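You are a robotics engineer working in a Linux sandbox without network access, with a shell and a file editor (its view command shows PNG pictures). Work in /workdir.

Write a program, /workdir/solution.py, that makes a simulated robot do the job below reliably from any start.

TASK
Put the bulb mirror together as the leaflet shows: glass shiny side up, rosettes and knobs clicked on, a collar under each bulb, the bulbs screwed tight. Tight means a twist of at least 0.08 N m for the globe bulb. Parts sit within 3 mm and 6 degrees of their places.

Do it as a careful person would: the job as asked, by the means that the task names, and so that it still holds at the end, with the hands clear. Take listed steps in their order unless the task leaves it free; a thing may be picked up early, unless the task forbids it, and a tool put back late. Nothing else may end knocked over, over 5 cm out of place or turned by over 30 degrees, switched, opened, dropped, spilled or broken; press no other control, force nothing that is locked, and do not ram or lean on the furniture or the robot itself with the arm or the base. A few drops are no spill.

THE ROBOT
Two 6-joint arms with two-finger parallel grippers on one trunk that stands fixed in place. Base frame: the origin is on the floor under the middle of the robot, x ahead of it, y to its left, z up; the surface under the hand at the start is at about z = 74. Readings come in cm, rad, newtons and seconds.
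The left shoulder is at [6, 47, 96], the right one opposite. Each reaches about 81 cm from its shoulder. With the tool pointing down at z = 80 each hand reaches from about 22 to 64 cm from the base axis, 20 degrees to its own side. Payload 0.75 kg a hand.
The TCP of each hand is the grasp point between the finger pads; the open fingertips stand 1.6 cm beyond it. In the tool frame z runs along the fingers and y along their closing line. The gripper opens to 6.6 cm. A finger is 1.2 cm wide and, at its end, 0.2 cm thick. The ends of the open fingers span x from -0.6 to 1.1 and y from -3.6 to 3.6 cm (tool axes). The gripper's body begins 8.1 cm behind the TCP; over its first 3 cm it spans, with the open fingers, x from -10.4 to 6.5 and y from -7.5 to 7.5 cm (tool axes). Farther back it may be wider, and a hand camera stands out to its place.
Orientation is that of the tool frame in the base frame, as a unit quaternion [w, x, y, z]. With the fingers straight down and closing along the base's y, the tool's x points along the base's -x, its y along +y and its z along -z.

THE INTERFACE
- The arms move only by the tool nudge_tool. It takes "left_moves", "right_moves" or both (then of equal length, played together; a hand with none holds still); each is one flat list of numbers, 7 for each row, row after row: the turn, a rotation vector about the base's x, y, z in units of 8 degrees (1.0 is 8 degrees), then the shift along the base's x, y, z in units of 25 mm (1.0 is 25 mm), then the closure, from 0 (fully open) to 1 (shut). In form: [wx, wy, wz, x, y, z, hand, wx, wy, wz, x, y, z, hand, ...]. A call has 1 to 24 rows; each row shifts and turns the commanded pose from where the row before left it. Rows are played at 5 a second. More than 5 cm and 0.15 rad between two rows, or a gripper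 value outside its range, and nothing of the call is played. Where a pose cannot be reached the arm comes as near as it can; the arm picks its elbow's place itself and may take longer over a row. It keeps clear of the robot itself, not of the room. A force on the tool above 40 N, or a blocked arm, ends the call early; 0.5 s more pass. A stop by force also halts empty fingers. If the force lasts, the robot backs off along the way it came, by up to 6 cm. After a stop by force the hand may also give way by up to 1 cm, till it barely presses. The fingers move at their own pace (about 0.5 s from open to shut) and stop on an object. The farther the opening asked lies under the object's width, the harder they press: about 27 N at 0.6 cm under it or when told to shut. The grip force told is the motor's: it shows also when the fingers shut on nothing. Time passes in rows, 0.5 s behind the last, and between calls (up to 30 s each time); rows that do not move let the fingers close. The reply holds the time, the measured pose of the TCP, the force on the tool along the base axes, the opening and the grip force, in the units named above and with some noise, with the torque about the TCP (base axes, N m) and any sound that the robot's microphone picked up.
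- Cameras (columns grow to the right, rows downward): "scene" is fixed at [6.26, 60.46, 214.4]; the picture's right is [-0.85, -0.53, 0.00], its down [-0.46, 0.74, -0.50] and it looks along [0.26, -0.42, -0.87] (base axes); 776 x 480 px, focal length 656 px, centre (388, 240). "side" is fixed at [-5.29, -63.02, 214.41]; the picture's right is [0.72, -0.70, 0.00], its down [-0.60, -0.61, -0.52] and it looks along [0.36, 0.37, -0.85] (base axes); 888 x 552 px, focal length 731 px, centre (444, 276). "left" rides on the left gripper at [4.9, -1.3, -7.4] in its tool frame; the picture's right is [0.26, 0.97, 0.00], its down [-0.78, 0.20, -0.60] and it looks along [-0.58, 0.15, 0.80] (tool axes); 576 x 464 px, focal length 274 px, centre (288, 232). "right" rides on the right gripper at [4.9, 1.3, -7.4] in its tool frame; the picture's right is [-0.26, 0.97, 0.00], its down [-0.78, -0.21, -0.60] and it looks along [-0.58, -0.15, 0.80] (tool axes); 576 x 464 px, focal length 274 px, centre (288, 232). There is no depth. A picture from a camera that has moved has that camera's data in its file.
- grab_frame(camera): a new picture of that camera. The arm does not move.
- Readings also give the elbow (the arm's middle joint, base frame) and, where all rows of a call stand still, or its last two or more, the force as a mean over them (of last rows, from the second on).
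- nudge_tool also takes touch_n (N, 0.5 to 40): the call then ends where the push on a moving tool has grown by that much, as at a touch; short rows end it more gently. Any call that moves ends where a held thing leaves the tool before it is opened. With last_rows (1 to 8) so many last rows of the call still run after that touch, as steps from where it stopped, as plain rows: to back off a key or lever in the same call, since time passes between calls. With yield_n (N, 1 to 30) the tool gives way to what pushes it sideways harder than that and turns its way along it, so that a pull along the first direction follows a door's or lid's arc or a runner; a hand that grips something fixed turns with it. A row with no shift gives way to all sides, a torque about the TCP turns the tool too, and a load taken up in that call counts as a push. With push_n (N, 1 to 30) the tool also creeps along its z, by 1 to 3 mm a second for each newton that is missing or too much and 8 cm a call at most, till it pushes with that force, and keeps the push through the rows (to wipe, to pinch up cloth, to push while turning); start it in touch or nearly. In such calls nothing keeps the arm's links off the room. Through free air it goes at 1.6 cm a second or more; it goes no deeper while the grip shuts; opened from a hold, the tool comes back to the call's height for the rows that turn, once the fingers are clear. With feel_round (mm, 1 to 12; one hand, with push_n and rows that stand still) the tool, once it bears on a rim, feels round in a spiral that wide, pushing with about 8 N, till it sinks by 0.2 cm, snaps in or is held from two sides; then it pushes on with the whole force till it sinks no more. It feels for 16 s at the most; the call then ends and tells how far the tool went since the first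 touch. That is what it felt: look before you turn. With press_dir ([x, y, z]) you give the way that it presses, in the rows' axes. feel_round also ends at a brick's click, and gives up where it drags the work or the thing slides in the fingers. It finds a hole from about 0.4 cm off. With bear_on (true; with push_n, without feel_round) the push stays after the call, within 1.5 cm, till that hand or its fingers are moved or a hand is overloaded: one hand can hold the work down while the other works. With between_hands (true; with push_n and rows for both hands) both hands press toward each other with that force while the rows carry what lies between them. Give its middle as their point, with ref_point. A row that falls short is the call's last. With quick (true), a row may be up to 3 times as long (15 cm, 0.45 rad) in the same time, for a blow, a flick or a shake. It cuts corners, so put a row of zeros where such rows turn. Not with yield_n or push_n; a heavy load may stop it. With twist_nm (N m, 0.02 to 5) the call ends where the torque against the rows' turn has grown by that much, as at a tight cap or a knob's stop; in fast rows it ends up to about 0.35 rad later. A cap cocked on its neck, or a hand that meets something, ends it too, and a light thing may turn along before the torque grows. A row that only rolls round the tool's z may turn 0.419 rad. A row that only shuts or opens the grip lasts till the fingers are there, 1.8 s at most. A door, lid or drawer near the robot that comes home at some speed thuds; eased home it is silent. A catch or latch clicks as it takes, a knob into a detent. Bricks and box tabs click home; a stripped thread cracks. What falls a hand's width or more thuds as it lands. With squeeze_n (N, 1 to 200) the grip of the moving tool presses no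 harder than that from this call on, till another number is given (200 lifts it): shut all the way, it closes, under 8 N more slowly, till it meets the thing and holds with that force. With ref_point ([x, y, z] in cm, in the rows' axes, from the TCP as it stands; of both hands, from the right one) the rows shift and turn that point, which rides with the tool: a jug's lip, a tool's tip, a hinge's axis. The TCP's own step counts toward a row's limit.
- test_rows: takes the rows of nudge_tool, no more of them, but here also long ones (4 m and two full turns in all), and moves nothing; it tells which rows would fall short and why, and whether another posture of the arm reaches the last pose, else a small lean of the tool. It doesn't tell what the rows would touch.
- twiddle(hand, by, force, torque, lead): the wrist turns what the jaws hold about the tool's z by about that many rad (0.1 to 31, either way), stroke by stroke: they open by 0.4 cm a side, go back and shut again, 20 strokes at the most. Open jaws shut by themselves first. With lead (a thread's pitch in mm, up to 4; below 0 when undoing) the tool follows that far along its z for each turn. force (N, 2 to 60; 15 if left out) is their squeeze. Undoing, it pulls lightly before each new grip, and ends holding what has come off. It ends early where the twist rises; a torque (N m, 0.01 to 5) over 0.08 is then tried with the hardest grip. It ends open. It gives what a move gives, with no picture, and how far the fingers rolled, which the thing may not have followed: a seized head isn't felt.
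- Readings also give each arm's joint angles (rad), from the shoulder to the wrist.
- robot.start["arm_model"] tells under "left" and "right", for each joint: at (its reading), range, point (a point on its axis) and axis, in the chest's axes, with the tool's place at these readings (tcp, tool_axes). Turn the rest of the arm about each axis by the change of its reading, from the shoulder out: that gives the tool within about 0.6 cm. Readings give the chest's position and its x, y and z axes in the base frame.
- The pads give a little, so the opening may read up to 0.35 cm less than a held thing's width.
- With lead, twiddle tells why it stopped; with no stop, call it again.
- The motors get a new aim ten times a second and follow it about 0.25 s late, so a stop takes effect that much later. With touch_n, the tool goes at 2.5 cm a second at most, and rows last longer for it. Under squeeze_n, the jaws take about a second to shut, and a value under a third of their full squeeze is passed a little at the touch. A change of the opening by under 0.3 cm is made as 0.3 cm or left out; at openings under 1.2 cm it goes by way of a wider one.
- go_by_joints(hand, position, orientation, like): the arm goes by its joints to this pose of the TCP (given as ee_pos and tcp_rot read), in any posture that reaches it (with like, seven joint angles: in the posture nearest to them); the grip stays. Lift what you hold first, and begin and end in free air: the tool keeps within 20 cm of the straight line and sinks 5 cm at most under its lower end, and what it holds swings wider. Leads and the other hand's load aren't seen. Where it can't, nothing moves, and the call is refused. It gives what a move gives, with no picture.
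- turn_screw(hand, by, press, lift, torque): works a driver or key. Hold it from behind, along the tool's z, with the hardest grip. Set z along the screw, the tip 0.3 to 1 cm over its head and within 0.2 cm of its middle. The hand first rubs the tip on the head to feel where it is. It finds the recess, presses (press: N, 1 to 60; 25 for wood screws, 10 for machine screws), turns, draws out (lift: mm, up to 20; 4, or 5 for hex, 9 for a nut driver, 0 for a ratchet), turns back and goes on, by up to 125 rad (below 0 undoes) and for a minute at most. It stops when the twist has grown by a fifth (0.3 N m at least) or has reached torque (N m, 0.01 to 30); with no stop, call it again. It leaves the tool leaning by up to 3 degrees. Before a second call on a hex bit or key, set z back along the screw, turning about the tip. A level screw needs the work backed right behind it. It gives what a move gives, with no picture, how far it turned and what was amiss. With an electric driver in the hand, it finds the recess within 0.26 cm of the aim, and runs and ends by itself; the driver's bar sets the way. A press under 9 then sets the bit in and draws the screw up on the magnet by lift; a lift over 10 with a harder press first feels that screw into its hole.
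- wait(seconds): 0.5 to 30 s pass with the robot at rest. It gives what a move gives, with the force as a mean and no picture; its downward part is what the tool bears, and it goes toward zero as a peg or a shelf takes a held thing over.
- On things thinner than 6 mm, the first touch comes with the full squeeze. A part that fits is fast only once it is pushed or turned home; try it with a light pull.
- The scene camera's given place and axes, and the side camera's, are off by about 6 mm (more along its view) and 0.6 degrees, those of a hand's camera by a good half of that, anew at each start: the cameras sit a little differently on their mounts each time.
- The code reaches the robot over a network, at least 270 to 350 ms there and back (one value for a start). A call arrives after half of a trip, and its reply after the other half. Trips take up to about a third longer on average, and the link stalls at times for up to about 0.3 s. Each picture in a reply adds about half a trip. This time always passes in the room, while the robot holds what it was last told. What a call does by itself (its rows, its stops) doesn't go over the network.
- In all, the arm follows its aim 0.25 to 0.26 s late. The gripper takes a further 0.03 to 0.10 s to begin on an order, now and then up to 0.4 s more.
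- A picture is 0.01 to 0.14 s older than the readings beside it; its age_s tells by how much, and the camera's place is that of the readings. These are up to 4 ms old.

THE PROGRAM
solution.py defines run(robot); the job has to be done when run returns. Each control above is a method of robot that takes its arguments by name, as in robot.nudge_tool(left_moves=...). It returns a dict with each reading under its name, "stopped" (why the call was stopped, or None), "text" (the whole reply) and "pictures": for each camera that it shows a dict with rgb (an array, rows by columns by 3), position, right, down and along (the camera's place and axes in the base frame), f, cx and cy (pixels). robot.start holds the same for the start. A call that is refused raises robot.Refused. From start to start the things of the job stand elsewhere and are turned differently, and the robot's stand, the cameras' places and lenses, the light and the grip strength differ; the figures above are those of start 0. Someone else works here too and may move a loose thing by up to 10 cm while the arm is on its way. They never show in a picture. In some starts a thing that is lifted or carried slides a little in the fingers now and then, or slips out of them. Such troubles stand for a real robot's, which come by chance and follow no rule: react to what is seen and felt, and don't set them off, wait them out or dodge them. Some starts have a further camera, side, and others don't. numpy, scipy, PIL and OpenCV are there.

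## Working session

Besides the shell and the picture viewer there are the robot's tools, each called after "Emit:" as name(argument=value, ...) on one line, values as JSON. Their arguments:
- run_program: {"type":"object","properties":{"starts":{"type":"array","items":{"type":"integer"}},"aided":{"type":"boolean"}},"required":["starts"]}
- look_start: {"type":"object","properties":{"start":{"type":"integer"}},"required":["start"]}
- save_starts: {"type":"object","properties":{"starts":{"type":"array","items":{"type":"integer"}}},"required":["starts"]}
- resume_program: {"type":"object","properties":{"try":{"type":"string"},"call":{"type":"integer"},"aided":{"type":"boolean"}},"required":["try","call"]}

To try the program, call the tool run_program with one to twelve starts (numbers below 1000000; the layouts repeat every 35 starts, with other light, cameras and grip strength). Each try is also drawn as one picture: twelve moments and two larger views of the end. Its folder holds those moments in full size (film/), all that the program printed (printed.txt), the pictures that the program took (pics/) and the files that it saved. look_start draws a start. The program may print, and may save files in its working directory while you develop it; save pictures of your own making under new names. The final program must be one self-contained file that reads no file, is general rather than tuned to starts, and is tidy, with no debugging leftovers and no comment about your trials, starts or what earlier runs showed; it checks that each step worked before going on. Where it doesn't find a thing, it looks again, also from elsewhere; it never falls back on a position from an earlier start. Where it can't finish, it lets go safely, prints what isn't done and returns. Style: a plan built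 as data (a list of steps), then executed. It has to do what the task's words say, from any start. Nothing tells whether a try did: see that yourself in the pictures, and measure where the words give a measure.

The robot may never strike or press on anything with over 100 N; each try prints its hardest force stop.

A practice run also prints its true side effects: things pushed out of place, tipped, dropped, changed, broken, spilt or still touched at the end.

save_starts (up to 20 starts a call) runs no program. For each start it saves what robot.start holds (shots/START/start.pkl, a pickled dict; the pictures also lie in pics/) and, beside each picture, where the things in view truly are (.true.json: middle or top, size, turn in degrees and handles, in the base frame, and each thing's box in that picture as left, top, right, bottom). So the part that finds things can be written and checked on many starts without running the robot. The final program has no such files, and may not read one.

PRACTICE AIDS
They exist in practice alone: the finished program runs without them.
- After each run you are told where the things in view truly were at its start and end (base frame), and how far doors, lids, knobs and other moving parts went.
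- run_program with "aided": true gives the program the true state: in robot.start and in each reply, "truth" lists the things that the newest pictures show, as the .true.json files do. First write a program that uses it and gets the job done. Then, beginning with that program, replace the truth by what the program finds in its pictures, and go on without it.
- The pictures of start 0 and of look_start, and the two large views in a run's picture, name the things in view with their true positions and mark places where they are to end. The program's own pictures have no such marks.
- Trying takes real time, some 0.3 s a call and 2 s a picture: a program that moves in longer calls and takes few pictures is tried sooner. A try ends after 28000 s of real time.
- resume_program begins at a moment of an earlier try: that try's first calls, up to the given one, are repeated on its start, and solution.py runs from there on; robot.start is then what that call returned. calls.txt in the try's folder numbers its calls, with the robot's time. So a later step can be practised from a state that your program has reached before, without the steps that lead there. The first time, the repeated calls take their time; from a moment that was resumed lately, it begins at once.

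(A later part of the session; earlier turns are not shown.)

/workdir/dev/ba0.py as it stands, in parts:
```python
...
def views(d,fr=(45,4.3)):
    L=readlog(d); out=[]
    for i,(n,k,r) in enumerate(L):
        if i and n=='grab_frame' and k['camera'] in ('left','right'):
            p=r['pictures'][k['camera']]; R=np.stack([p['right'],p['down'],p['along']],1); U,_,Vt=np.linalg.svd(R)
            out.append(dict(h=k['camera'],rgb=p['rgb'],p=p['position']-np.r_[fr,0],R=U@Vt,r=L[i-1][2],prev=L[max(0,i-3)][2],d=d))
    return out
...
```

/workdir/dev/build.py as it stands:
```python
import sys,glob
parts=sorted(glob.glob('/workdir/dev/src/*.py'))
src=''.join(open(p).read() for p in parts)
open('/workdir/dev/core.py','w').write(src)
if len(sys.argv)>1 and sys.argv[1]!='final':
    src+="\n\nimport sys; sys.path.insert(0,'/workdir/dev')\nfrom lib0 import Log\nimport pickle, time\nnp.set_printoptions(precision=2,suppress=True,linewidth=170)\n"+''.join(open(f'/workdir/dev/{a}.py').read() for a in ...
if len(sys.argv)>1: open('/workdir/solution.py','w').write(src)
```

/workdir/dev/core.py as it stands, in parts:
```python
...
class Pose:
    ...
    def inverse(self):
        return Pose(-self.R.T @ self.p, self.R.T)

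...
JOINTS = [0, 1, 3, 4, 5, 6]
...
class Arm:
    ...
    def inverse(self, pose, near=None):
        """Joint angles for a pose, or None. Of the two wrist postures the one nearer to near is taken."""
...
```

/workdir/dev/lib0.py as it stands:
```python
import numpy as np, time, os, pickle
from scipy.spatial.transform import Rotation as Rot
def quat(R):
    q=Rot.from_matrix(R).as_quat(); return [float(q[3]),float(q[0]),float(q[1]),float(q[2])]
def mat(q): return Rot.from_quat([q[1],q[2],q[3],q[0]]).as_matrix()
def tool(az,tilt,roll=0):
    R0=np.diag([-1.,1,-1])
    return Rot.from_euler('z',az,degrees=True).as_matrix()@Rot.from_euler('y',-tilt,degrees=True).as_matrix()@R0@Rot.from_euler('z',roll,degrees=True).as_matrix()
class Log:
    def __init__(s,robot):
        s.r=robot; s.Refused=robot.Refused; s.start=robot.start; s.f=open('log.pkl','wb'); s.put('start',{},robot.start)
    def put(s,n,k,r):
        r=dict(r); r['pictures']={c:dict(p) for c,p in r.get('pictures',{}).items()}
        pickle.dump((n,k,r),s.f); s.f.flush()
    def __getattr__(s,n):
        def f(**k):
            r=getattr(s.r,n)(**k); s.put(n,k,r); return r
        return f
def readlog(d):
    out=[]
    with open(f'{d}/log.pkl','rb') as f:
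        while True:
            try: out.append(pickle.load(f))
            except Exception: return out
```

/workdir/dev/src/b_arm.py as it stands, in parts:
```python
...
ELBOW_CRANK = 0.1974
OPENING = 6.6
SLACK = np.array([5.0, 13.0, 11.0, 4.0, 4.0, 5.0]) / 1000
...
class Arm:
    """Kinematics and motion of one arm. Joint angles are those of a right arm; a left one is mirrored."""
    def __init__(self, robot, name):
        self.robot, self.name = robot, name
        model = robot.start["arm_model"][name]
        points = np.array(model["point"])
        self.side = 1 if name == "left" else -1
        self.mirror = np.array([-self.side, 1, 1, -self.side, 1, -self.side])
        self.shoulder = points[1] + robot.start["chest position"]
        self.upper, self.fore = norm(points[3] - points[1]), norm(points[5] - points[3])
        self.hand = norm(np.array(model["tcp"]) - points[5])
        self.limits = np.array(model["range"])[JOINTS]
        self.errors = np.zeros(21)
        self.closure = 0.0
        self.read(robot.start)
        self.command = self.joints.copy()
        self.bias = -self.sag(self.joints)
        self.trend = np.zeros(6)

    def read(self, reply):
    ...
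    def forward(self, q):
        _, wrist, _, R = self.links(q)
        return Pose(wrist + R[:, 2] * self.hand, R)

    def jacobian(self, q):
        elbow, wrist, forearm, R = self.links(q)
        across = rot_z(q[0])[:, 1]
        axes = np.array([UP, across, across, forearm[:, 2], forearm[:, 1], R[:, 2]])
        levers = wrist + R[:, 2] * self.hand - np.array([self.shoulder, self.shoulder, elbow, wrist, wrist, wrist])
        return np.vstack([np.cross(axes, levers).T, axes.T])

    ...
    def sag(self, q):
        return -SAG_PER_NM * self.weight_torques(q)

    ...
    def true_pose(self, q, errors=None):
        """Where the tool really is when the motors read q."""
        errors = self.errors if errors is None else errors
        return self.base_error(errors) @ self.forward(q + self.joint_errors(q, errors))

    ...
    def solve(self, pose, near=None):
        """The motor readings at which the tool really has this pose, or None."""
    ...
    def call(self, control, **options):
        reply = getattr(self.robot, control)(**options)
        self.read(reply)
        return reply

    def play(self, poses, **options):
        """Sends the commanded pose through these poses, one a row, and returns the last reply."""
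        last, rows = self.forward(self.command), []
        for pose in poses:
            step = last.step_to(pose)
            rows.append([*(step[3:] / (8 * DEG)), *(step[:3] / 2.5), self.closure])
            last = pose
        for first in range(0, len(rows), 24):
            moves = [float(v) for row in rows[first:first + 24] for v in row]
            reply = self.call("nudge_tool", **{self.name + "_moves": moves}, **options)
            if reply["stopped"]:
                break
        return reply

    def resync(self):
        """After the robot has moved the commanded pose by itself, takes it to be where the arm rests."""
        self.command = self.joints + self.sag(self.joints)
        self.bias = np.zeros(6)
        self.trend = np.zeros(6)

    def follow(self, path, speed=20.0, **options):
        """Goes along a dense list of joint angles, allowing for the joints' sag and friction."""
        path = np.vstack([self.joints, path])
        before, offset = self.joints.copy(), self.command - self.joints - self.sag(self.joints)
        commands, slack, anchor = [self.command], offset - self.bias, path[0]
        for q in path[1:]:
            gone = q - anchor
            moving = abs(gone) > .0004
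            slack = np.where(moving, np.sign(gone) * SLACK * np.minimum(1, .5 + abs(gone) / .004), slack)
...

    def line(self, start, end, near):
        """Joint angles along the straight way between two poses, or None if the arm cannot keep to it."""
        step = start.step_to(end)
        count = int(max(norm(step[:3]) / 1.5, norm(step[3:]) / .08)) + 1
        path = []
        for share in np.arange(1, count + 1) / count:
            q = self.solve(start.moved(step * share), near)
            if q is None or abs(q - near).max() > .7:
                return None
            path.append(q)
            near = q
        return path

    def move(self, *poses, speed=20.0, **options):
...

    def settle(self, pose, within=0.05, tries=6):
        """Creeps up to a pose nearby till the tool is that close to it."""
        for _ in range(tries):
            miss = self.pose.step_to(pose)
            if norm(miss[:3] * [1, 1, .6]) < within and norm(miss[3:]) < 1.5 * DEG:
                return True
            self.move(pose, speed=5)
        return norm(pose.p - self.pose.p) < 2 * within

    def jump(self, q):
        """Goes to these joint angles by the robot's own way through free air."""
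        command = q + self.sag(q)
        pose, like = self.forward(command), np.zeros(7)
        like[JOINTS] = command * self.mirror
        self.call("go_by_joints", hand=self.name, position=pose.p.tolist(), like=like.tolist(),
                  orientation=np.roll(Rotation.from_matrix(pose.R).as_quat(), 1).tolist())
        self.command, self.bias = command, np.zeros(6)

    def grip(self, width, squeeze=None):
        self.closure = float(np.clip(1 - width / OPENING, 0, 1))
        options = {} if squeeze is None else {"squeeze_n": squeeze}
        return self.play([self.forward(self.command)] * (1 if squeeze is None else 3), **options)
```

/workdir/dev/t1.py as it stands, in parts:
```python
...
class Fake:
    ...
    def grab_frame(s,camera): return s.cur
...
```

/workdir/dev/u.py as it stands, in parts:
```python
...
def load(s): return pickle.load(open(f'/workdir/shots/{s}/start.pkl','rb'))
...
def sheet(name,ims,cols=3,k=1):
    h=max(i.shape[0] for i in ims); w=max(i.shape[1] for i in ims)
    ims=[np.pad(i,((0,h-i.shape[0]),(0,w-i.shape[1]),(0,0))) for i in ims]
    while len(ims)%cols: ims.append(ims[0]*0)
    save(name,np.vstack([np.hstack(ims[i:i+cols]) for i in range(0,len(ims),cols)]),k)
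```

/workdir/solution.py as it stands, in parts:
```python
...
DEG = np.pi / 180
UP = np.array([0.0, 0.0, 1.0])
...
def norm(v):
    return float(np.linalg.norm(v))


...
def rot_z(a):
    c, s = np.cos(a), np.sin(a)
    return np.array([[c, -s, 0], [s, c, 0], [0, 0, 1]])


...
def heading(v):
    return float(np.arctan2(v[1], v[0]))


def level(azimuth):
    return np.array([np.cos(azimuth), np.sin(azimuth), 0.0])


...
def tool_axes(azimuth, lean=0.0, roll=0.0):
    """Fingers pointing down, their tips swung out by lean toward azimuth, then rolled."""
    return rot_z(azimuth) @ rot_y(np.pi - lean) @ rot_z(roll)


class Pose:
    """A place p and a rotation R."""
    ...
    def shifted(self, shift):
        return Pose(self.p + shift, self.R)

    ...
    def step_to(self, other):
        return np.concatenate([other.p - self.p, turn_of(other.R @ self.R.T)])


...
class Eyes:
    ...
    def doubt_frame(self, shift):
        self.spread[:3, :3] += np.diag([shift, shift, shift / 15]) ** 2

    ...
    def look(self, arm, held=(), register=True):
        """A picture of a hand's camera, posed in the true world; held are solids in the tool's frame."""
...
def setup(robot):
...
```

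```bash
cd /workdir/dev; python3 - <<'E'
import re
s=open('src/b_arm.py').read()
a=s.index('    def play(self'); b=s.index('    def resync')
s=s[:a]+'''    def rows(self, commands):
        """The rows that take the commanded pose through these joint commands."""
        poses = [self.forward(q) for q in (self.command, *commands)]
        steps = [a.step_to(b) for a, b in zip(poses, poses[1:])]
        return np.array([[*(step[3:] / (8 * DEG)), *(step[:3] / 2.5), self.closure] for step in steps])

'''+s[b:]
a=s.index('    def follow(self'); b=s.index('    def line(')
s=s[:a]+'''    def commands_for(self, path):
        """Joint commands for a dense list of joint angles, allowing for sag and friction, and the slack they end with."""
        slack = self.command - self.joints - self.sag(self.joints) - self.bias
        commands, anchor = [self.command], self.joints
        for q in path:
            gone = q - anchor
            moving = abs(gone) > .0004
            slack = np.where(moving, np.sign(gone) * SLACK * np.minimum(1, .5 + abs(gone) / .004), slack)
            anchor = np.where(moving, q, anchor)
            command = q + self.sag(q) + self.bias + slack
            command[2] = max(command[2], ELBOW_CRANK + .08)
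            commands.append(np.clip(command, self.limits[:, 0] + .005, self.limits[:, 1] - .005))
        return np.array(commands), slack

    def clock(self, commands, speed):
        """How many rows have passed at each of these commands."""
        poses = [self.forward(c) for c in commands]
        steps = np.array([a.step_to(b) for a, b in zip(poses, poses[1:])])
        cost = np.max([np.linalg.norm(steps[:, :3], axis=1) / (speed / 5),
                       np.linalg.norm(steps[:, 3:], axis=1) / min(.125, speed / 60),
                       abs(np.diff(commands, axis=0)).max(1) / .25], axis=0)
        return np.concatenate([[0], np.cumsum(cost + 1e-6)])

    def learn_bias(self, before, slack):
        tension = self.command - self.joints - self.sag(self.joints) - self.bias
        moved = (abs(self.joints - before) > .004) & (abs(slack) > .9 * SLACK)
        self.bias = self.bias + np.where(moved, .7 * (tension - slack), tension - np.clip(tension, -SLACK, SLACK))

    def follow(self, path, speed=20.0, **options):
        return follow({self: path}, speed, **options)

'''+s[b:]
a=s.index('    def settle(self'); b=s.index('    def jump(')
s=s[:a]+'''    def creep(self, point, target, speed=4.0, **options):
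        """Brings a point of the tool's frame to a target nearby with the three joints that do it most finely."""
        free = [1, 3 if abs(np.sin(self.joints[4])) > .35 else 0, 4]
        q, path = self.joints.copy(), []
        start = self.pose(point)
        count = int(norm(target - start) / .25) + 1
        for share in np.arange(1, count + 1) / count:
            pose, rates = self.true_pose(q), self.jacobian(q)
            rates = rates[:3] + np.cross(rates[3:].T, pose.R @ point).T
            q[free] += np.linalg.solve(rates[:, free], start + (target - start) * share - pose(point))
            path.append(q.copy())
        return self.follow(path, speed, **options)

'''+s[b:]
a=s.index('    def grip(self')
s=s[:a]+'''    def grip(self, width, squeeze=None):
        self.closure = float(np.clip(1 - width / OPENING, 0, 1))
        options = {} if squeeze is None else {"squeeze_n": squeeze}
        return play({self: self.rows([self.command] * (1 if squeeze is None else 3))}, **options)


def play(rows, **options):
    """Plays rows on one arm or on both together and returns the last reply."""
    arms = list(rows)
    for first in range(0, len(rows[arms[0]]), 24):
        moves = {arm.name + "_moves": rows[arm][first:first + 24].ravel().tolist() for arm in arms}
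        reply = arms[0].robot.nudge_tool(**moves, **options)
        for arm in arms:
            arm.read(reply)
        if reply["stopped"]:
            break
    return reply


def follow(paths, speed, loaded=False, **options):
    """Takes one arm, or both in step, along dense lists of joint angles."""
    plans = {arm: (*arm.commands_for(path), arm.joints) for arm, path in paths.items()}
    clocks = {arm: arm.clock(plan[0], speed) for arm, plan in plans.items()}
    needed = max(clock[-1] for clock in clocks.values())
    shares = np.ones(int(np.ceil(needed)) + (2 if needed > 2.5 else 0))
    if len(shares) > 3:
        shares[[0, -2, -1]] = .55, .7, .3
    shares = np.cumsum(shares) / shares.sum()
    reply = play({arm: arm.rows(np.column_stack([np.interp(shares * clock[-1], clock, joint) for joint in plans[arm][0].T]))
                  for arm, clock in clocks.items()}, **options)
    for arm, (commands, slack, before) in plans.items():
        arm.command = commands[-1]
        if reply["stopped"] or options.get("push_n"):
            arm.resync()
        elif not loaded:
            arm.learn_bias(before, slack)
    return reply
'''
s=s.replace("        self.trend = np.zeros(6)\n","")
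open('src/b_arm.py','w').write(s)
E
cat > x2.py <<'E'
import os
START=int(os.getcwd().split('start')[-1].split('_')[0]) if 'start' in os.getcwd() else -1
def things(r,name): return [t for t in r['truth'] if name in t['name']]
def brief(r,a,tag=''):
    keep=[l for l in r['text'].split('\n') if not any(l.startswith(k) for k in ('left_','right_','chest','t:','left joints','right joints'))]
    print('  ',tag,r['t'],a.pose.p,'F',a.force,'M',r[a.name+'_moment'],'w',a.width,r[a.name+'_gripper_force'],r['stopped'] or '',keep or '')
def tr(robot,name,near,cam='scene'):
    T=things(robot.grab_frame(camera=cam),name)
    if not T: print('    no truth'); return
    t=min(T,key=lambda t:norm(np.array(t['centre'][:2])-near[:2])); print('    truth',name,t['centre'],t['yaw'],t['tilt'],{k:v for k,v in t.items() if k not in ('name','centre','yaw','tilt','size','box','foot_top_z')}); return t
VIEWS=[]
def shot(eyes,a,tag='',**k):
    v=eyes.look(a,**k); VIEWS.append((tag,a.name,v.rgb,v.f,v.centre,v.pose.p,v.pose.R,v.tool.p,v.tool.R,eyes.state[:3].copy(),v.registered,a.width,{n:(b.pose.p,b.pose.R,b.width) for n,b in eyes.arms.items()}))
    pickle.dump(VIEWS,open('views.pkl','wb')); return v
def reach_lean(a,p,minb=.45,roll=0):
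    az=heading(p-a.shoulder)
    for l in range(0,60):
        P=Pose(p,tool_axes(az,l*DEG,roll)); q=a.solve(P)
        if q is not None and q[2]>ELBOW_CRANK+minb: return P
def run(robot):
    robot=Log(robot)
    try: EXP[START%1000//35 if START>=35 else 0](robot)
    except Exception as e:
        import traceback; traceback.print_exc(file=sys.stdout)
E
cat > x4.py <<'E'
def e_geom(robot):
    arms,eyes=setup(robot); L,R=arms['left'],arms['right']
    L.jump(L.solve(Pose((40,14,100),tool_axes(-40*DEG))))
    R.jump(R.solve(Pose((38,-16,106),tool_axes(90*DEG,55*DEG,np.pi))) if 0 else R.solve(Pose((38,-14,112),tool_axes(85*DEG,50*DEG))))
    for az in (0,-45,-90,-135,-180):
        q=L.solve(Pose((40,14,100),tool_axes(az*DEG)))
        L.jump(q); shot(eyes,R,'geom',register=False)
    L.grip(0); shot(eyes,R,'geom',register=False); L.grip(6.6)
    R.jump(R.solve(Pose((25,-55,105),tool_axes(0))))
    F=eyes.frame
    for u,v,z,az,lean in ((-7.6,10.1,84,-40,0),(-7.6,10.1,83,-40,35),(-7.6,10.1,83,-90,35),(-11.5,4.5,82,-40,0),(-11.5,4.5,82,-60,35),(-20,8,82,0,30),(-12,24,81,-20,0),(-12,24,80,-20,35),(-10,32,80,-20,35),(-10,32,81,-20,0),(-6,30,92,0,10),(4,30,92,0,10),(4,30,92,-60,10),(4,30,92,60,10)):
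        q=L.solve(Pose(F((u,v,z)),tool_axes(az*DEG,lean*DEG)))
        if q is None: print('no',u,v); continue
        L.move(L.pose.shifted(UP*max(0,90-L.pose.p[2])))
        L.jump(L.solve(Pose(F((u,v,max(z,90))),tool_axes(az*DEG,lean*DEG)))); L.move(Pose(F((u,v,z)),tool_axes(az*DEG,lean*DEG)),speed=10); shot(eyes,L,'left')
    L.jump(L.solve(Pose((25,55,105),tool_axes(0))))
    for u,v,z,az,lean in ((-6,-30,95,0,0),(4,-30,95,0,10),(12,-30,92,30,10),(-10,-28,83,20,0),(-10,-28,83,20,35),(0,-28,86,20,35),(15,-30,85,20,20)):
        R.move(R.pose.shifted(UP*max(0,92-R.pose.p[2])))
        R.jump(R.solve(Pose(F((u,v,max(z,92))),tool_axes(az*DEG,lean*DEG)))); R.move(Pose(F((u,v,z)),tool_axes(az*DEG,lean*DEG)),speed=10); shot(eyes,R,'right')
def e_pull(robot):
    arms,eyes=setup(robot); L,R=arms['left'],arms['right']; F=eyes.frame
    G={a:Pose(F((-6,14.8*a.side,79.6)),tool_axes(heading(F.R[:,0])-90*DEG*a.side)) for a in (L,R)}
    for a in (L,R):
        a.jump(a.solve(G[a].shifted(UP*10))); a.grip(4.5); a.move(G[a].shifted(UP*4)); shot(eyes,a); a.move(G[a],speed=6); brief(a.grip(0,15),a)
    for k in range(4):
        D=F.R@np.array([-2.75*(k+1),0,0])
        r=follow({a:a.line(a.pose,G[a].shifted(D),a.joints) for a in (L,R)},4,loaded=True); brief(r,L); brief(r,R); tr(robot,'frame',F.p)
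    for a in (L,R):
        a.resync if 0 else None
        brief(a.grip(4.5,200),a); a.move(a.pose.shifted(UP*10))
    tr(robot,'frame',F.p)
    eyes.state[:2]+=D[:2]; eyes.doubt_frame(.7)
    for a in (L,R): print(shot(eyes,a).registered,eyes.state[:3])
    F=eyes.frame
    G={a:Pose(F((-16.5,12*a.side,77)),tool_axes(heading(F.R[:,0]))) for a in (L,R)}
    for a in (L,R):
        a.move(G[a].shifted(UP*8)); a.grip(0); shot(eyes,a); a.move(G[a],speed=8)
    for k in range(3):
        D=F.R@np.array([2*(k+1),0,0])
        r=follow({a:a.line(a.pose,G[a].shifted(D),a.joints) for a in (L,R)},4,loaded=True); brief(r,L); brief(r,R); tr(robot,'frame',F.p)
    for a in (L,R): a.move(a.pose.shifted(np.array([-2,0,8])))
def e_fine(robot):
    arms={n:Arm(robot,n) for n in ('left','right')}; a=arms['right']; rng=np.random.default_rng(1); rec=[]
    pt=np.array([0,0,1.5])
    for k in range(14):
        d=rng.uniform(28,66); az=rng.uniform(0,.8); p=a.shoulder+level(az)*d; p[2]=92
        P=reach_lean(a,p,roll=rng.uniform(-1,1)*(d<55))
        a.jump(a.solve(P.shifted(UP*5))); a.move(P,speed=8); T=P(pt); out=f'{d:.0f} q4={a.joints[4]:.1f} '
        def err():
            rec.append((a.command.copy(),a.joints.copy(),a.force.copy(),a.reply['right_moment']))
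            e=(a.pose(pt)-T)@rot_z(az)*10; return '[%4.1f %4.1f %4.1f]'%tuple(e)
        out+=err()
        for dz in (0,.3,.3,.3,.3):
            T=T-UP*dz; a.creep(pt,T); out+=err()
        a.call('wait',seconds=3); out+=' w'+err()
        print(out)
    pickle.dump(rec,open('rec.pkl','wb'))
EXP={0:e_geom,1:e_geom,2:e_pull,3:e_fine}
E
python3 build.py x0 x2 x4; python3 -c "import ast;ast.parse(open('/workdir/solution.py').read())"
```

```text
(no output)
```

Emit:
run_program(starts=[41,76,111], aided=true)

```text
start 41: the program ran to its end; ended at 130 s after 89 calls; force stops 0; side effects: none; picture: runs/009_start41/film.png
truly, at the start (base frame, cm): bulb mirror frame middle [45.0, 4.3, 76.8], turned -90.0 degrees; square looking glass middle [50.5, 36.3, 76.8], turned -90.0 degrees; bulb collar middle [40.8, -20.9, 75.9], turned -90.0 degrees; bulb collar middle [36.8, -27.5, 75.9], turned -42.0 degrees; bulb collar middle [41.6, -35.3, 75.9], turned 82.0 degrees; bulb collar middle [28.5, -19.8, 75.7], turned 37.0 degrees; bulb collar middle [28.3, -27.1, 75.6], turned 74.0 degrees; bulb collar middle [31.4, -34.9, 75.9], turned 48.0 degrees; globe bulb middle [66.2, -35.5, 75.7], turned -163.0 degrees; globe bulb middle [62.3, -38.3, 75.7], turned -10.0 degrees; globe bulb middle [71.2, -22.4, 75.7], turned -31.0 degrees; globe bulb middle [49.8, -20.9, 78.6], turned -90.0 degrees; globe bulb middle [49.8, -27.5, 78.6], turned -90.0 degrees; globe bulb middle [49.8, -34.1, 78.6], turned -90.0 degrees; corner rosette middle [36.4, 44.6, 75.5], turned 21.0 degrees; corner rosette middle [37.4, 38.9, 75.5], turned -90.0 degrees
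truly, at the end (base frame, cm): bulb mirror frame middle [45.0, 4.3, 76.8], turned -90.0 degrees; square looking glass middle [50.5, 36.3, 76.8], turned -90.0 degrees; bulb collar middle [40.8, -20.9, 75.9], turned -90.0 degrees; bulb collar middle [36.8, -27.5, 75.9], turned -42.0 degrees; bulb collar middle [41.6, -35.3, 75.9], turned 82.0 degrees; bulb collar middle [28.5, -19.8, 75.7], turned 37.0 degrees; bulb collar middle [28.3, -27.1, 75.6], turned 74.0 degrees; bulb collar middle [31.4, -34.9, 75.9], turned 48.0 degrees; globe bulb middle [66.2, -35.5, 75.7], turned -163.0 degrees; globe bulb middle [62.3, -38.3, 75.7], turned -10.0 degrees; globe bulb middle [71.2, -22.4, 75.7], turned -31.0 degrees; globe bulb middle [49.8, -20.9, 78.6], turned -90.0 degrees; globe bulb middle [49.8, -27.5, 78.6], turned -90.0 degrees; globe bulb middle [49.8, -34.1, 78.6], turned -90.0 degrees; corner rosette middle [36.4, 44.6, 75.5], turned 21.0 degrees; corner rosette middle [37.4, 38.9, 75.5], turned -90.0 degrees
mount True [ 0.18 -0.   -0.37]
mount True [-0.03 -0.14  0.41]
frame [45.5  4.3  0. ]
left 311 (array([ 0.48, -0.2 ,  0.11]), 0.8835227272727273) [45.15  4.39 -0.01] 0.11
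left 257 (array([-0.02,  0.  ,  0.02]), 0.8711864406779661) [45.05  4.47  0.  ] 0.07
left 323 (array([0.03, 0.01, 0.11]), 0.9787878787878788) [45.19  4.39  0.  ] 0.07
left 410 (array([0.01, 0.02, 0.01]), 0.9534883720930233) [45.23  4.36  0.  ] 0.09
left 268 (array([-0.03,  0.02,  0.02]), 0.9370629370629371) [45.24  4.37  0.  ] 0.05
left 252 (array([-0.01, -0.01,  0.03]), 0.842809364548495) [45.24  4.36  0.  ] 0.09
[ 0.07  0.19 -0.19  0.21 -0.44 -1.21  0.01  0.02  0.17] [ 0.01 -0.    0.34] [0.02 0.05 0.01] [ 0.19  0.01 -0.39]
right 305 (array([ 0.48, -0.39,  0.66]), 0.9186746987951807) [45.11  4.37  0.  ] 0.13
right 285 (array([-0.03,  0.06,  0.  ]), 0.9018987341772152) [44.97  4.31 -0.  ] 0.07
right 310 (array([0.1 , 0.06, 0.05]), 0.8732394366197183) [44.95  4.31 -0.  ] 0.1
right 392 (array([-0.01,  0.01,  0.05]), 0.8672566371681416) [44.97  4.32 -0.  ] 0.08
right 276 (array([-0.04, -0.04, -0.01]), 0.9419795221843004) [45.05  4.34 -0.  ] 0.05
right 281 (array([ 0.01, -0.02, -0.01]), 0.9064516129032258) [45.05  4.35 -0.  ] 0.07
[-0.76  0.16 -0.62  2.55  0.83  1.02 -0.01 -0.01  0.06] [ 0.05 -0.1   0.22] [ 0.12  0.33 -0.12] [-0.04 -0.17  0.41]
Traceback (most recent call last):
  File "solution.py", line 832, in run
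    try: EXP[START%1000//35 if START>=35 else 0](robot)
         ~~~~~~~~~~~~~~~~~~~~~~~~~~~~~~~~~~~~~~~^^^^^^^
  File "solution.py", line 849, in e_geom
    L.jump(L.solve(Pose(F((u,v,max(z,90))),tool_axes(az*DEG,lean*DEG)))); L.move(Pose(F((u,v,z)),tool_axes(az*DEG,lean*DEG)),speed=10); shot(eyes,L,'left')
                                                                          ~~~~~~^^^^^^^^^^^^^^^^^^^^^^^^^^^^^^^^^^^^^^^^^^^^^^^^^^^^^^
  File "solution.py", line 309, in move
    raise Trouble(f"the {self.name} arm cannot reach {np.round(pose.p)}")
<run_path>.Trouble: the left arm cannot reach [35. 36. 80.]

start 76: the program ran to its end; ended at 123 s after 82 calls; force stops 0; side effects: none; picture: runs/009_start76/film.png
truly, at the start (base frame, cm): bulb mirror frame middle [45.0, 4.3, 76.8], turned -90.0 degrees; square looking glass middle [50.5, 36.3, 76.8], turned -90.0 degrees; bulb collar middle [40.8, -20.9, 75.9], turned -90.0 degrees; bulb collar middle [36.8, -27.5, 75.9], turned -42.0 degrees; bulb collar middle [41.6, -35.3, 75.9], turned 82.0 degrees; bulb collar middle [28.5, -19.8, 75.7], turned 37.0 degrees; bulb collar middle [28.3, -27.1, 75.6], turned 74.0 degrees; bulb collar middle [31.4, -34.9, 75.9], turned 48.0 degrees; globe bulb middle [66.2, -35.5, 75.7], turned -163.0 degrees; globe bulb middle [62.3, -38.3, 75.7], turned -10.0 degrees; globe bulb middle [71.2, -22.4, 75.7], turned -30.0 degrees; globe bulb middle [49.8, -20.9, 78.6], turned -90.0 degrees; globe bulb middle [49.8, -27.5, 78.6], turned -90.0 degrees; globe bulb middle [49.8, -34.1, 78.6], turned -90.0 degrees; corner rosette middle [36.4, 44.6, 75.5], turned 21.0 degrees; corner rosette middle [37.4, 39.0, 75.5], turned -90.0 degrees
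truly, at the end (base frame, cm): bulb mirror frame middle [35.4, 5.0, 76.8], turned -89.0 degrees; square looking glass middle [50.5, 36.3, 76.8], turned -90.0 degrees; bulb collar middle [40.8, -20.9, 75.9], turned -90.0 degrees; bulb collar middle [36.8, -27.5, 75.9], turned -42.0 degrees; bulb collar middle [41.6, -35.3, 75.9], turned 82.0 degrees; bulb collar middle [28.5, -19.8, 75.7], turned 37.0 degrees; bulb collar middle [28.3, -27.1, 75.6], turned 74.0 degrees; bulb collar middle [31.4, -34.9, 75.9], turned 48.0 degrees; globe bulb middle [66.2, -35.5, 75.7], turned -163.0 degrees; globe bulb middle [62.3, -38.3, 75.7], turned -10.0 degrees; globe bulb middle [71.2, -22.4, 75.7], turned -30.0 degrees; globe bulb middle [49.8, -20.9, 78.6], turned -90.0 degrees; globe bulb middle [49.8, -27.5, 78.6], turned -90.0 degrees; globe bulb middle [49.8, -34.1, 78.6], turned -90.0 degrees; corner rosette middle [36.4, 44.6, 75.5], turned 21.0 degrees; corner rosette middle [37.4, 39.0, 75.5], turned -90.0 degrees
 0.04, -0.01]), 0.9563636363636364) [45.09  4.39 -0.  ] 0.05
right 298 (array([ 0.01, -0.01,  0.05]), 0.9030303030303031) [45.08  4.38 -0.  ] 0.07
[-0.8  -0.12 -0.37  2.49  0.7   0.96 -0.01 -0.01 -0.03] [ 0.04 -0.05  0.19] [-0.01  0.34 -0.13] [-0.35  0.05  0.36]
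    63.2 [39.09 19.27 79.43] F [ 0.92 -0.2   1.52] M [-0.09, 0.13, 0.05] w 2.39 15.3  
    73.3 [ 39.06 -10.64  79.38] F [-0.08 -0.3   2.02] M [0.02, -0.14, -0.12] w 2.38 14.9  
    75.4 [36.84 19.29 79.56] F [ 7.5 -4.2 -4.7] M [0.04, 0.23, -0.01] w 2.41 16.1  
    75.4 [ 37.1  -10.68  79.43] F [ 8.6  4.7 -3.2] M [-0.02, 0.17, 0.02] w 2.39 15.7  
    truth frame [42.9, 4.3, 76.8] -89.0 0 {}
    78.5 [34.39 19.41 79.65] F [ 8.1 -3.3 -5.6] M [-0.04, 0.15, -0.03] w 2.39 16.0  
    78.5 [ 34.87 -11.14  79.61] F [ 8.2  0.6 -1.7] M [0.03, -0.04, -0.02] w 2.07 14.5  
    truth frame [40.6, 4.5, 76.8] -89.0 0 {}
    81.4 [32.04 19.8  79.76] F [ 9.6  0.3 -2.2] M [0.04, 0.26, -0.03] w 2.41 16.0  
    81.4 [ 32.67 -11.47  79.6 ] F [ 9.4  1.8 -1.9] M [-0.14, 0.14, 0.02] w 1.44 14.9  
    truth frame [38.3, 4.9, 76.8] -89.0 0 {}
    84.9 [29.3  19.83 79.8 ] F [ 9.4  1.8 -1. ] M [0.02, 0.07, -0.03] w 2.39 15.8  
    84.9 [ 29.89 -11.5   79.6 ] F [ 8.7 -1.9 -1.6] M [0.02, -0.15, -0.08] w 1.23 14.3  
    truth frame [35.6, 4.9, 76.8] -89.0 0 {}
    87.1 [28.26 19.04 79.78] F [ 4.45 -1.62 -1.77] M [0.02, 0.01, 0.0] w 4.52 1.8  
    91.3 [ 29.68 -11.77  79.73] F [-0.53 -0.85  0.  ] M [0.0, -0.04, -0.01] w 4.51 0.1  
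    truth frame [35.4, 5.0, 76.8] -89.0 0 {}
457 [35.45  5.14  0.02]
299 [35.49  5.15  0.02]
    111.7 [20.04 17.46 79.38] F [-1.2  0.3  1.2] M [0.07, -0.01, 0.03] w 0.0 24.3  ["left hand out of reach, approached as far as the arm can: row 10 (row 10: the arm would meet the robot's body; short by 0.7 cm and 0.0 rad)"]
    111.7 [20.47 -8.34 78.72] F [-1.3 -3.3  0.9] M [-0.02, 0.05, -0.03] w 0.0 24.5  ["left hand out of reach, approached as far as the arm can: row 10 (row 10: the arm would meet the robot's body; short by 0.7 cm and 0.0 rad)"]
    truth frame [35.4, 5.0, 76.8] -89.0 0 {}
    114.8 [21.62 18.04 79.01] F [-1.6  1.9  1.4] M [0.03, 0.03, 0.09] w 0.0 23.9  
    114.8 [22.2  -8.08 79.04] F [-4.2 -7.  11.8] M [-0.16, 0.09, -0.11] w 0.0 24.3  
    truth frame [35.4, 5.0, 76.8] -89.0 0 {}
    117.8 [23.42 18.06 78.99] F [-6.2  6.5 14.5] M [0.02, 0.05, 0.11] w 0.0 24.2  
    117.8 [24.29 -7.84 79.03] F [-3.8 -7.3 11.7] M [-0.15, 0.05, -0.03] w 0.0 24.0  
    truth frame [35.4, 5.0, 76.8] -89.0 0 {}

start 111: the program ran to its end; ended at 148 s after 88 calls; force stops 0; side effects: none; picture: runs/009_start111/film.png
truly, at the start (base frame, cm): bulb mirror frame middle [45.0, 4.3, 76.8], turned -90.0 degrees; square looking glass middle [50.5, 36.3, 76.8], turned -90.0 degrees; bulb collar middle [40.8, -20.9, 75.9], turned -90.0 degrees; bulb collar middle [36.8, -27.5, 75.9], turned -42.0 degrees; bulb collar middle [41.6, -35.3, 75.9], turned 82.0 degrees; bulb collar middle [28.5, -19.8, 75.7], turned 37.0 degrees; bulb collar middle [28.3, -27.1, 75.6], turned 74.0 degrees; bulb collar middle [31.4, -34.9, 75.9], turned 48.0 degrees; globe bulb middle [66.2, -35.5, 75.7], turned -163.0 degrees; globe bulb middle [62.3, -38.3, 75.7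], turned -10.0 degrees; globe bulb middle [71.2, -22.4, 75.7], turned -31.0 degrees; globe bulb middle [49.8, -20.9, 78.6], turned -90.0 degrees; globe bulb middle [49.8, -27.5, 78.6], turned -90.0 degrees; globe bulb middle [49.8, -34.1, 78.6], turned -90.0 degrees; corner rosette middle [36.4, 44.6, 75.5], turned 21.0 degrees; corner rosette middle [37.4, 38.9, 75.5], turned -90.0 degrees
truly, at the end (base frame, cm): bulb mirror frame middle [45.0, 4.3, 76.8], turned -90.0 degrees; square looking glass middle [50.5, 36.3, 76.8], turned -90.0 degrees; bulb collar middle [40.8, -20.9, 75.9], turned -90.0 degrees; bulb collar middle [36.8, -27.5, 75.9], turned -42.0 degrees; bulb collar middle [41.6, -35.3, 75.9], turned 82.0 degrees; bulb collar middle [28.5, -19.8, 75.7], turned 37.0 degrees; bulb collar middle [28.3, -27.1, 75.6], turned 74.0 degrees; bulb collar middle [31.4, -34.9, 75.9], turned 48.0 degrees; globe bulb middle [66.2, -35.5, 75.7], turned -163.0 degrees; globe bulb middle [62.3, -38.3, 75.7], turned -10.0 degrees; globe bulb middle [71.2, -22.4, 75.7], turned -31.0 degrees; globe bulb middle [49.8, -20.9, 78.6], turned -90.0 degrees; globe bulb middle [49.8, -27.5, 78.6], turned -90.0 degrees; globe bulb middle [49.8, -34.1, 78.6], turned -90.0 degrees; corner rosette middle [36.4, 44.6, 75.5], turned 21.0 degrees; corner rosette middle [37.4, 38.9, 75.5], turned -90.0 degrees
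47 q4=1.3 [ 0.5 -1.7  0.7][-1.7 -0.1 -0.5][-0.1  0.3 -1.0][ 1.0 -0.9  0.9][-1.4  1.0 -1.4][-1.4 -0.1  0.1] w[-1.4  0.1 -0.3]
64 q4=1.2 [-1.9 -0.5 -3.4][-0.5  0.3 -2.4][ 0.2 -0.0  1.6][ 0.6 -0.2  3.0][ 0.6 -0.1  2.7][ 0.5 -0.1  2.2] w[ 0.4  0.1  0.9]
59 q4=1.5 [-0.9 -2.2 -2.0][ 0.2 -0.1 -1.0][-1.2 -0.1  0.8][-1.2  0.4 -1.8][ 1.8 -0.8 -0.3][-0.8  0.6 -0.2] w[-0.8  1.0 -0.4]
29 q4=1.1 [-0.8 -0.2 -1.8][-0.6  0.2  0.4][-0.3 -0.5 -2.4][-0.2  0.8  0.2][-0.5 -0.2 -0.2][ 1.0  0.6  0.9] w[ 0.6  0.6  0.4]
41 q4=1.2 [ 0.5  0.7 -1.5][-2.0 -0.1  0.3][ 0.2 -0.8 -1.3][-0.4  0.5 -1.7][ 0.5 -0.1  0.6][-1.1  0.0 -0.5] w[-1.3  0.3 -0.8]
45 q4=1.2 [-1.0  0.2 -0.3][-1.8  0.4  0.0][ 0.3 -0.4 -2.0][-1.1 -0.4 -0.8][-0.7 -0.3 -1.3][ 1.3  0.3  1.4] w[ 1.2  0.6  0.6]
36 q4=1.1 [-0.4 -0.5 -0.9][-0.2  0.7  0.2][-0.0 -0.8 -1.3][-1.3  1.3 -0.8][-1.8  0.6 -1.0][ 1.2 -0.5  1.2] w[ 1.4  0.1  0.3]
39 q4=1.1 [-0.9 -0.4 -1.5][ 0.8  0.9  1.3][-1.3 -0.4 -1.7][-1.5  1.0 -0.9][ 0.2 -0.4 -0.3][ 0.9 -0.4  0.6] w[ 0.3 -0.1 -0.2]
65 q4=1.2 [ 0.1 -1.0  0.9][ 0.0 -0.1 -0.6][ 0.2  0.1  0.2][-0.2 -0.2 -1.8][ 0.2  1.1 -0.5][-1.4 -0.6 -4.1] w[-1.8 -0.2 -4.8]
39 q4=1.1 [-0.5  0.6 -1.7][-0.2 -1.1  1.2][-0.3  0.8 -1.5][ 0.1 -0.5 -1.0][ 0.4  0.8  1.2][-1.4 -1.1 -2.6] w[-1.5 -1.3 -3.1]
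48 q4=1.3 [ 0.0  1.2  0.3][-1.2 -0.0 -1.6][ 0.8 -0.2 -0.4][-1.2 -0.4 -1.0][-1.7 -0.4 -1.8][ 0.0  0.4 -0.1] w[ 0.2  0.1 -0.5]
Traceback (most recent call last):
  File "solution.py", line 832, in run
    try: EXP[START%1000//35 if START>=35 else 0](robot)
         ~~~~~~~~~~~~~~~~~~~~~~~~~~~~~~~~~~~~~~~^^^^^^^
  File "solution.py", line 882, in e_fine
    a.jump(a.solve(P.shifted(UP*5))); a.move(P,speed=8); T=P(pt); out=f'{d:.0f} q4={a.joints[4]:.1f} '
    ~~~~~~^^^^^^^^^^^^^^^^^^^^^^^^^^
  File "solution.py", line 328, in jump
    command = q + self.sag(q)
                  ~~~~~~~~^^^
  File "solution.py", line 217, in sag
    return -SAG_PER_NM * self.weight_torques(q)
                         ~~~~~~~~~~~~~~~~~~~^^^
  File "solution.py", line 209, in weight_torques
    elbow, wrist, forearm, R = self.links(q)
                               ~~~~~~~~~~^^^
  File "solution.py", line 175, in links
    waist = rot_z(q[0])
                  ~^^^
TypeError: 'NoneType' object is not subscriptable
```

```bash
cd /workdir/dev; cat > t3.py <<'E'
from u import *
from core import *
import sys
np.set_printoptions(precision=1,suppress=True,linewidth=200,floatmode='fixed')
def commands(run,name):
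    L=readlog(run)
    class Rb: pass
    rb=Rb(); rb.start=L[0][2]; a=Arm(rb,name); P=a.reading; out=[]; c=a.joints.copy()
    for n,k,r in L[1:]:
        if n=='go_by_joints' and k['hand']==name:
            P=Pose(k['position'],Rotation.from_quat(np.roll(k['orientation'],-1)).as_matrix()); c=np.array(k['like'])[JOINTS]*a.mirror
        elif n=='nudge_tool' and name+'_moves' in k:
            for row in np.reshape(k[name+'_moves'],(-1,7)):
                P=P.moved(np.r_[row[3:6]*2.5,row[:3]*8*DEG])
        elif n=='wait': pass
        else: continue
        c=a.inverse(P,c); a.read(r); out.append((n,c.copy(),a.joints.copy(),a.force.copy(),np.array(r[name+'_moment']),r['t'],len(k.get(name+'_moves',[]))//7))
    return a,out
if __name__=='__main__':
    a,out=commands('/workdir/runs/009_start111','right')
    pc=pq=0
    for n,c,q,F,M,t,rows in out[:32]:
        tau=a.jacobian(q).T@np.r_[F/100,M*1]*[1,1,1,1,1,1]
        J=a.jacobian(q); tau=J[:3].T@F/100+J[3:].T@M
        print(n[:5],rows,'dc',(c-pc)*1000 if n!='go_by_joints' else '','dq',(q-pq)*1000 if n!='go_by_joints' else '','ten',(c-q)*1000,'tau',tau); pc,pq=c,q
E
python3 t3.py
```

```text
go_by 0 dc  dq  ten [  4.2  -9.9 -14.7   2.1  -4.4  -7.7] tau [-0.2  0.4  1.2 -0.1  0.8  0.0]
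nudge 6 dc [   3.8   49.6  122.2    2.5 -151.7   -5.0] dq [   0.6   45.6  106.9    2.0 -154.5  -10.9] ten [ 7.4 -5.9  0.5  2.6 -1.6 -1.7] tau [ 0.5 -0.6 -0.5  0.2 -0.1 -0.0]
nudge 1 dc [ 0.0 -0.6  0.0  9.7  9.4  0.0] dq [-0.4  0.5  3.3  8.5  5.8  0.0] ten [ 7.8 -7.1 -2.8  3.7  2.1 -1.8] tau [-0.2 -0.7 -0.4 -0.1 -0.1  0.1]
nudge 1 dc [ -0.0   5.9   0.0  -0.5 -16.3  -0.0] dq [ 1.0  7.4  0.0  0.0 -9.3  0.9] ten [ 6.8 -8.5 -2.8  3.2 -4.9 -2.6] tau [-0.3 -0.5  0.0 -0.1  0.3  0.0]
nudge 1 dc [ 0.0  4.8  0.0 -8.5 -1.6  0.0] dq [-0.7  0.9  2.4 -4.4 -9.1 -2.2] ten [ 7.5 -4.6 -5.2 -0.9  2.5 -0.4] tau [ 0.1 -0.7 -0.7  0.0 -0.2  0.0]
nudge 1 dc [-0.0  8.2  0.0  9.1  7.4 -0.0] dq [ 0.2 11.5 -0.4  8.7  8.7 -3.8] ten [ 7.3 -7.9 -4.8 -0.5  1.2  3.4] tau [ 0.3 -0.2  0.1  0.1  0.1  0.1]
nudge 1 dc [  0.0   4.2   0.0 -11.5  -8.7   0.0] dq [ 0.3  3.3 -0.3 -6.2 -0.9  0.7] ten [ 7.0 -7.0 -4.5 -5.8 -6.5  2.7] tau [-0.1 -0.3  0.0  0.0  0.2  0.0]
wait 0 dc [0.0 0.0 0.0 0.0 0.0 0.0] dq [ 0.4  0.3  0.9  0.0 -1.1  0.4] ten [ 6.6 -7.3 -5.4 -5.8 -5.4  2.2] tau [-0.1 -0.3  0.2  0.0  0.3  0.0]
go_by 0 dc  dq  ten [  0.3 -15.5  -9.1   2.4  -5.5  10.2] tau [-0.6  0.4  1.2 -0.2  1.5 -0.1]
nudge 7 dc [   0.3  -39.3  276.4    2.6 -218.7    5.0] dq [  -0.9  -41.9  280.6    4.0 -222.5   11.5] ten [  1.5 -12.8 -13.3   1.0  -1.6   3.7] tau [ 0.5 -1.0 -1.1  0.2 -0.7  0.0]
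nudge 5 dc [  0.0 -30.3  -0.0   4.5  -9.1   0.0] dq [ 0.2  0.6 -3.0  2.9 -4.1  1.7] ten [  1.3 -43.8 -10.4   2.6  -6.7   2.1] tau [ 0.6  1.4  0.9  0.1  0.3 -0.1]
nudge 2 dc [-0.0 24.9 -0.0 -7.3 -1.6 -0.0] dq [ 0.2 -0.8 -0.9 -2.3 -2.4 -1.6] ten [  1.0 -18.1  -9.5  -2.4  -5.8   3.6] tau [ 0.0  0.2  0.9 -0.0  0.9 -0.0]
nudge 1 dc [0.0 7.6 0.0 0.2 0.5 0.0] dq [-0.3  3.1 -0.7  0.1 -2.0 -0.1] ten [  1.4 -13.7  -8.8  -2.3  -3.3   3.7] tau [-0.0  0.7  1.3 -0.0  1.1  0.0]
nudge 1 dc [0.0 9.3 0.0 6.2 0.2 0.0] dq [ 0.1  5.2  0.2  0.1 -1.6  2.1] ten [ 1.3 -9.6 -9.0  3.7 -1.6  1.7] tau [-0.4 -0.1  0.1 -0.1  0.2 -0.0]
nudge 1 dc [-0.0  7.5  0.0 -0.7  0.0 -0.0] dq [  0.0   0.4  10.9   0.0 -11.3  -0.0] ten [  1.3  -2.5 -19.9   3.1   9.8   1.7] tau [-0.4 -1.2 -0.9 -0.2 -0.3 -0.0]
wait 0 dc [0.0 0.0 0.0 0.0 0.0 0.0] dq [ 0.3  1.7  0.8  0.2 -0.8  0.3] ten [  1.0  -4.1 -20.8   2.9  10.6   1.4] tau [ 0.1 -0.8 -0.7 -0.0 -0.3 -0.0]
go_by 0 dc  dq  ten [  2.1 -19.6 -15.7  -0.8   0.7  -3.1] tau [-0.0  0.5  0.7  0.0  0.7  0.1]
nudge 5 dc [   3.1  -87.5  323.1   -2.4 -241.7   -3.4] dq [  -0.1  -67.8  312.5   -5.0 -237.6    0.2] ten [  5.3 -39.3  -5.1   1.7  -3.4  -6.7] tau [-0.2 -0.7 -2.1 -0.1 -2.1  0.0]
nudge 1 dc [ 0.0 -1.6 -0.0 12.4 -3.3 -0.0] dq [ 0.2 -1.9  1.0  9.3 -5.5 -2.5] ten [  5.1 -39.0  -6.1   4.8  -1.2  -4.2] tau [ 0.0 -1.0 -2.1 -0.0 -1.8  0.0]
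nudge 3 dc [ 0.0 29.2  0.0  0.3 -0.0  0.0] dq [-0.3 -2.8  8.6  0.7 -1.0  0.0] ten [  5.4  -7.1 -14.8   4.5  -0.3  -4.2] tau [-0.3 -0.4  0.3 -0.1  0.6  0.0]
nudge 1 dc [-0.0  6.7 -0.0  0.4 -9.6 -0.0] dq [ 1.2 11.0 -2.7 -0.8 -0.8  1.2] ten [  4.2 -11.3 -12.1   5.7  -9.1  -5.4] tau [-0.1 -0.2  1.0 -0.0  1.4 -0.0]
nudge 1 dc [  0.0   3.5  -0.0 -10.1  -6.2   0.0] dq [  0.1   4.5  -2.6  -5.9 -12.5   0.1] ten [  4.1 -12.3  -9.5   1.5  -2.8  -5.5] tau [ 0.6 -0.1  0.1  0.3  0.1  0.0]
nudge 1 dc [ 0.0  4.9  0.0 10.2 13.1  0.0] dq [ 0.0  4.5 -0.2  6.6 10.8 -0.1] ten [  4.1 -12.0  -9.3   5.2  -0.4  -5.4] tau [ 0.3  0.6  1.3  0.1  1.1 -0.0]
wait 0 dc [0.0 0.0 0.0 0.0 0.0 0.0] dq [ 0.5  2.2 -3.5  0.3  2.7  0.5] ten [  3.6 -14.2  -5.7   4.9  -3.2  -5.9] tau [-0.0  0.4  1.1 -0.1  1.0  0.0]
go_by 0 dc  dq  ten [  7.2 -19.3   0.8  -2.7  -3.1   7.4] tau [-0.0  0.2 -0.9 -0.0 -0.6 -0.1]
nudge 6 dc [   4.8   82.9  119.4   -2.7 -182.0    5.0] dq [   5.1   65.7  120.4   -0.5 -181.7    5.0] ten [ 6.8 -2.1 -0.3 -5.0 -3.4  7.4] tau [ 0.1 -0.4 -0.2  0.0  0.1 -0.1]
nudge 2 dc [ -0.0 -30.8  -0.0   7.9  -2.3   0.0] dq [  2.9 -11.1   3.9  -2.3  -4.8   7.8] ten [  4.0 -21.8  -4.2   5.3  -0.9  -0.4] tau [ 0.1  0.1 -0.7 -0.0 -0.5 -0.1]
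nudge 2 dc [ 0.0 36.2  0.1 -7.8 -6.5 -0.0] dq [-0.6 18.6  1.6 -2.7 -8.7 -1.1] ten [ 4.5 -4.2 -5.7  0.2  1.4  0.7] tau [-0.2 -0.5 -0.2 -0.1  0.1  0.0]
nudge 1 dc [ 0.0  4.1  0.0  7.5 -3.0  0.0] dq [ 2.5  1.8 -0.5  3.0 -0.2  1.0] ten [ 2.0 -1.9 -5.2  4.7 -1.5 -0.2] tau [-0.1 -0.1 -0.2 -0.1  0.0 -0.1]
nudge 1 dc [  0.0  10.9   0.1 -11.9  -4.2   0.0] dq [ 0.5 10.8  1.0 -6.4 -3.4 -0.6] ten [ 1.5 -1.9 -6.1 -0.7 -2.3  0.4] tau [-0.1  0.3  0.5  0.0  0.1 -0.0]
nudge 1 dc [ 0.0  9.5  0.1  7.1 -5.3  0.0] dq [ 0.4  6.1  0.3  3.7 -9.7  1.0] ten [ 1.1  1.4 -6.4  2.7  2.1 -0.6] tau [ 0.0 -0.3 -0.5 -0.0 -0.1 -0.0]
wait 0 dc [0.0 0.0 0.0 0.0 0.0 0.0] dq [-0.4  1.0  0.9  0.7 -0.0 -0.7] ten [ 1.5  0.5 -7.3  2.0  2.1  0.0] tau [-0.1 -0.3 -0.3 -0.0  0.0 -0.0]
```

```bash
cd /workdir/dev; cat >> x4.py <<'E'
def e_fine2(robot):
    arms={n:Arm(robot,n) for n in ('left','right')}; a=arms['right']
    np.set_printoptions(precision=1,floatmode='fixed')
    for d in (50,):
        P=Pose(a.shoulder+level(.5)*d+UP*-6,tool_axes(.5))
        a.jump(a.solve(P.shifted(UP*5))); a.move(P,speed=8); p0=a.reading.p
        Rz=rot_z(.5)
        def step(dv,n=1):
            r=a.call('nudge_tool',right_moves=[0,0,0,*(Rz@np.array(dv)/25/n),0]*n); return (a.reading.p-p0)@Rz*10
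        print('still',np.array([step((0,0,0)) for _ in range(10)]).T)
        for ax in range(3):
            e=np.eye(3)[ax]
            print('axis',ax); print(np.array([step(e*s) for s in [1]*14+[-1]*20+[1]*6]).T)
        print('still',np.array([step((0,0,0),10) for _ in range(8)]).T)
EXP[3]=e_fine2
E
python3 build.py x0 x2 x4; python3 - <<'E'
import sys; sys.path.insert(0,'/workdir/dev')
from u import *
V=pickle.load(open('/workdir/runs/009_start41/views.pkl','rb'))
sheet('a',[v[2] for v in V[:6]],3); sheet('b',[v[2] for v in V[6:]],4)
E
```

```text
(no output)
```

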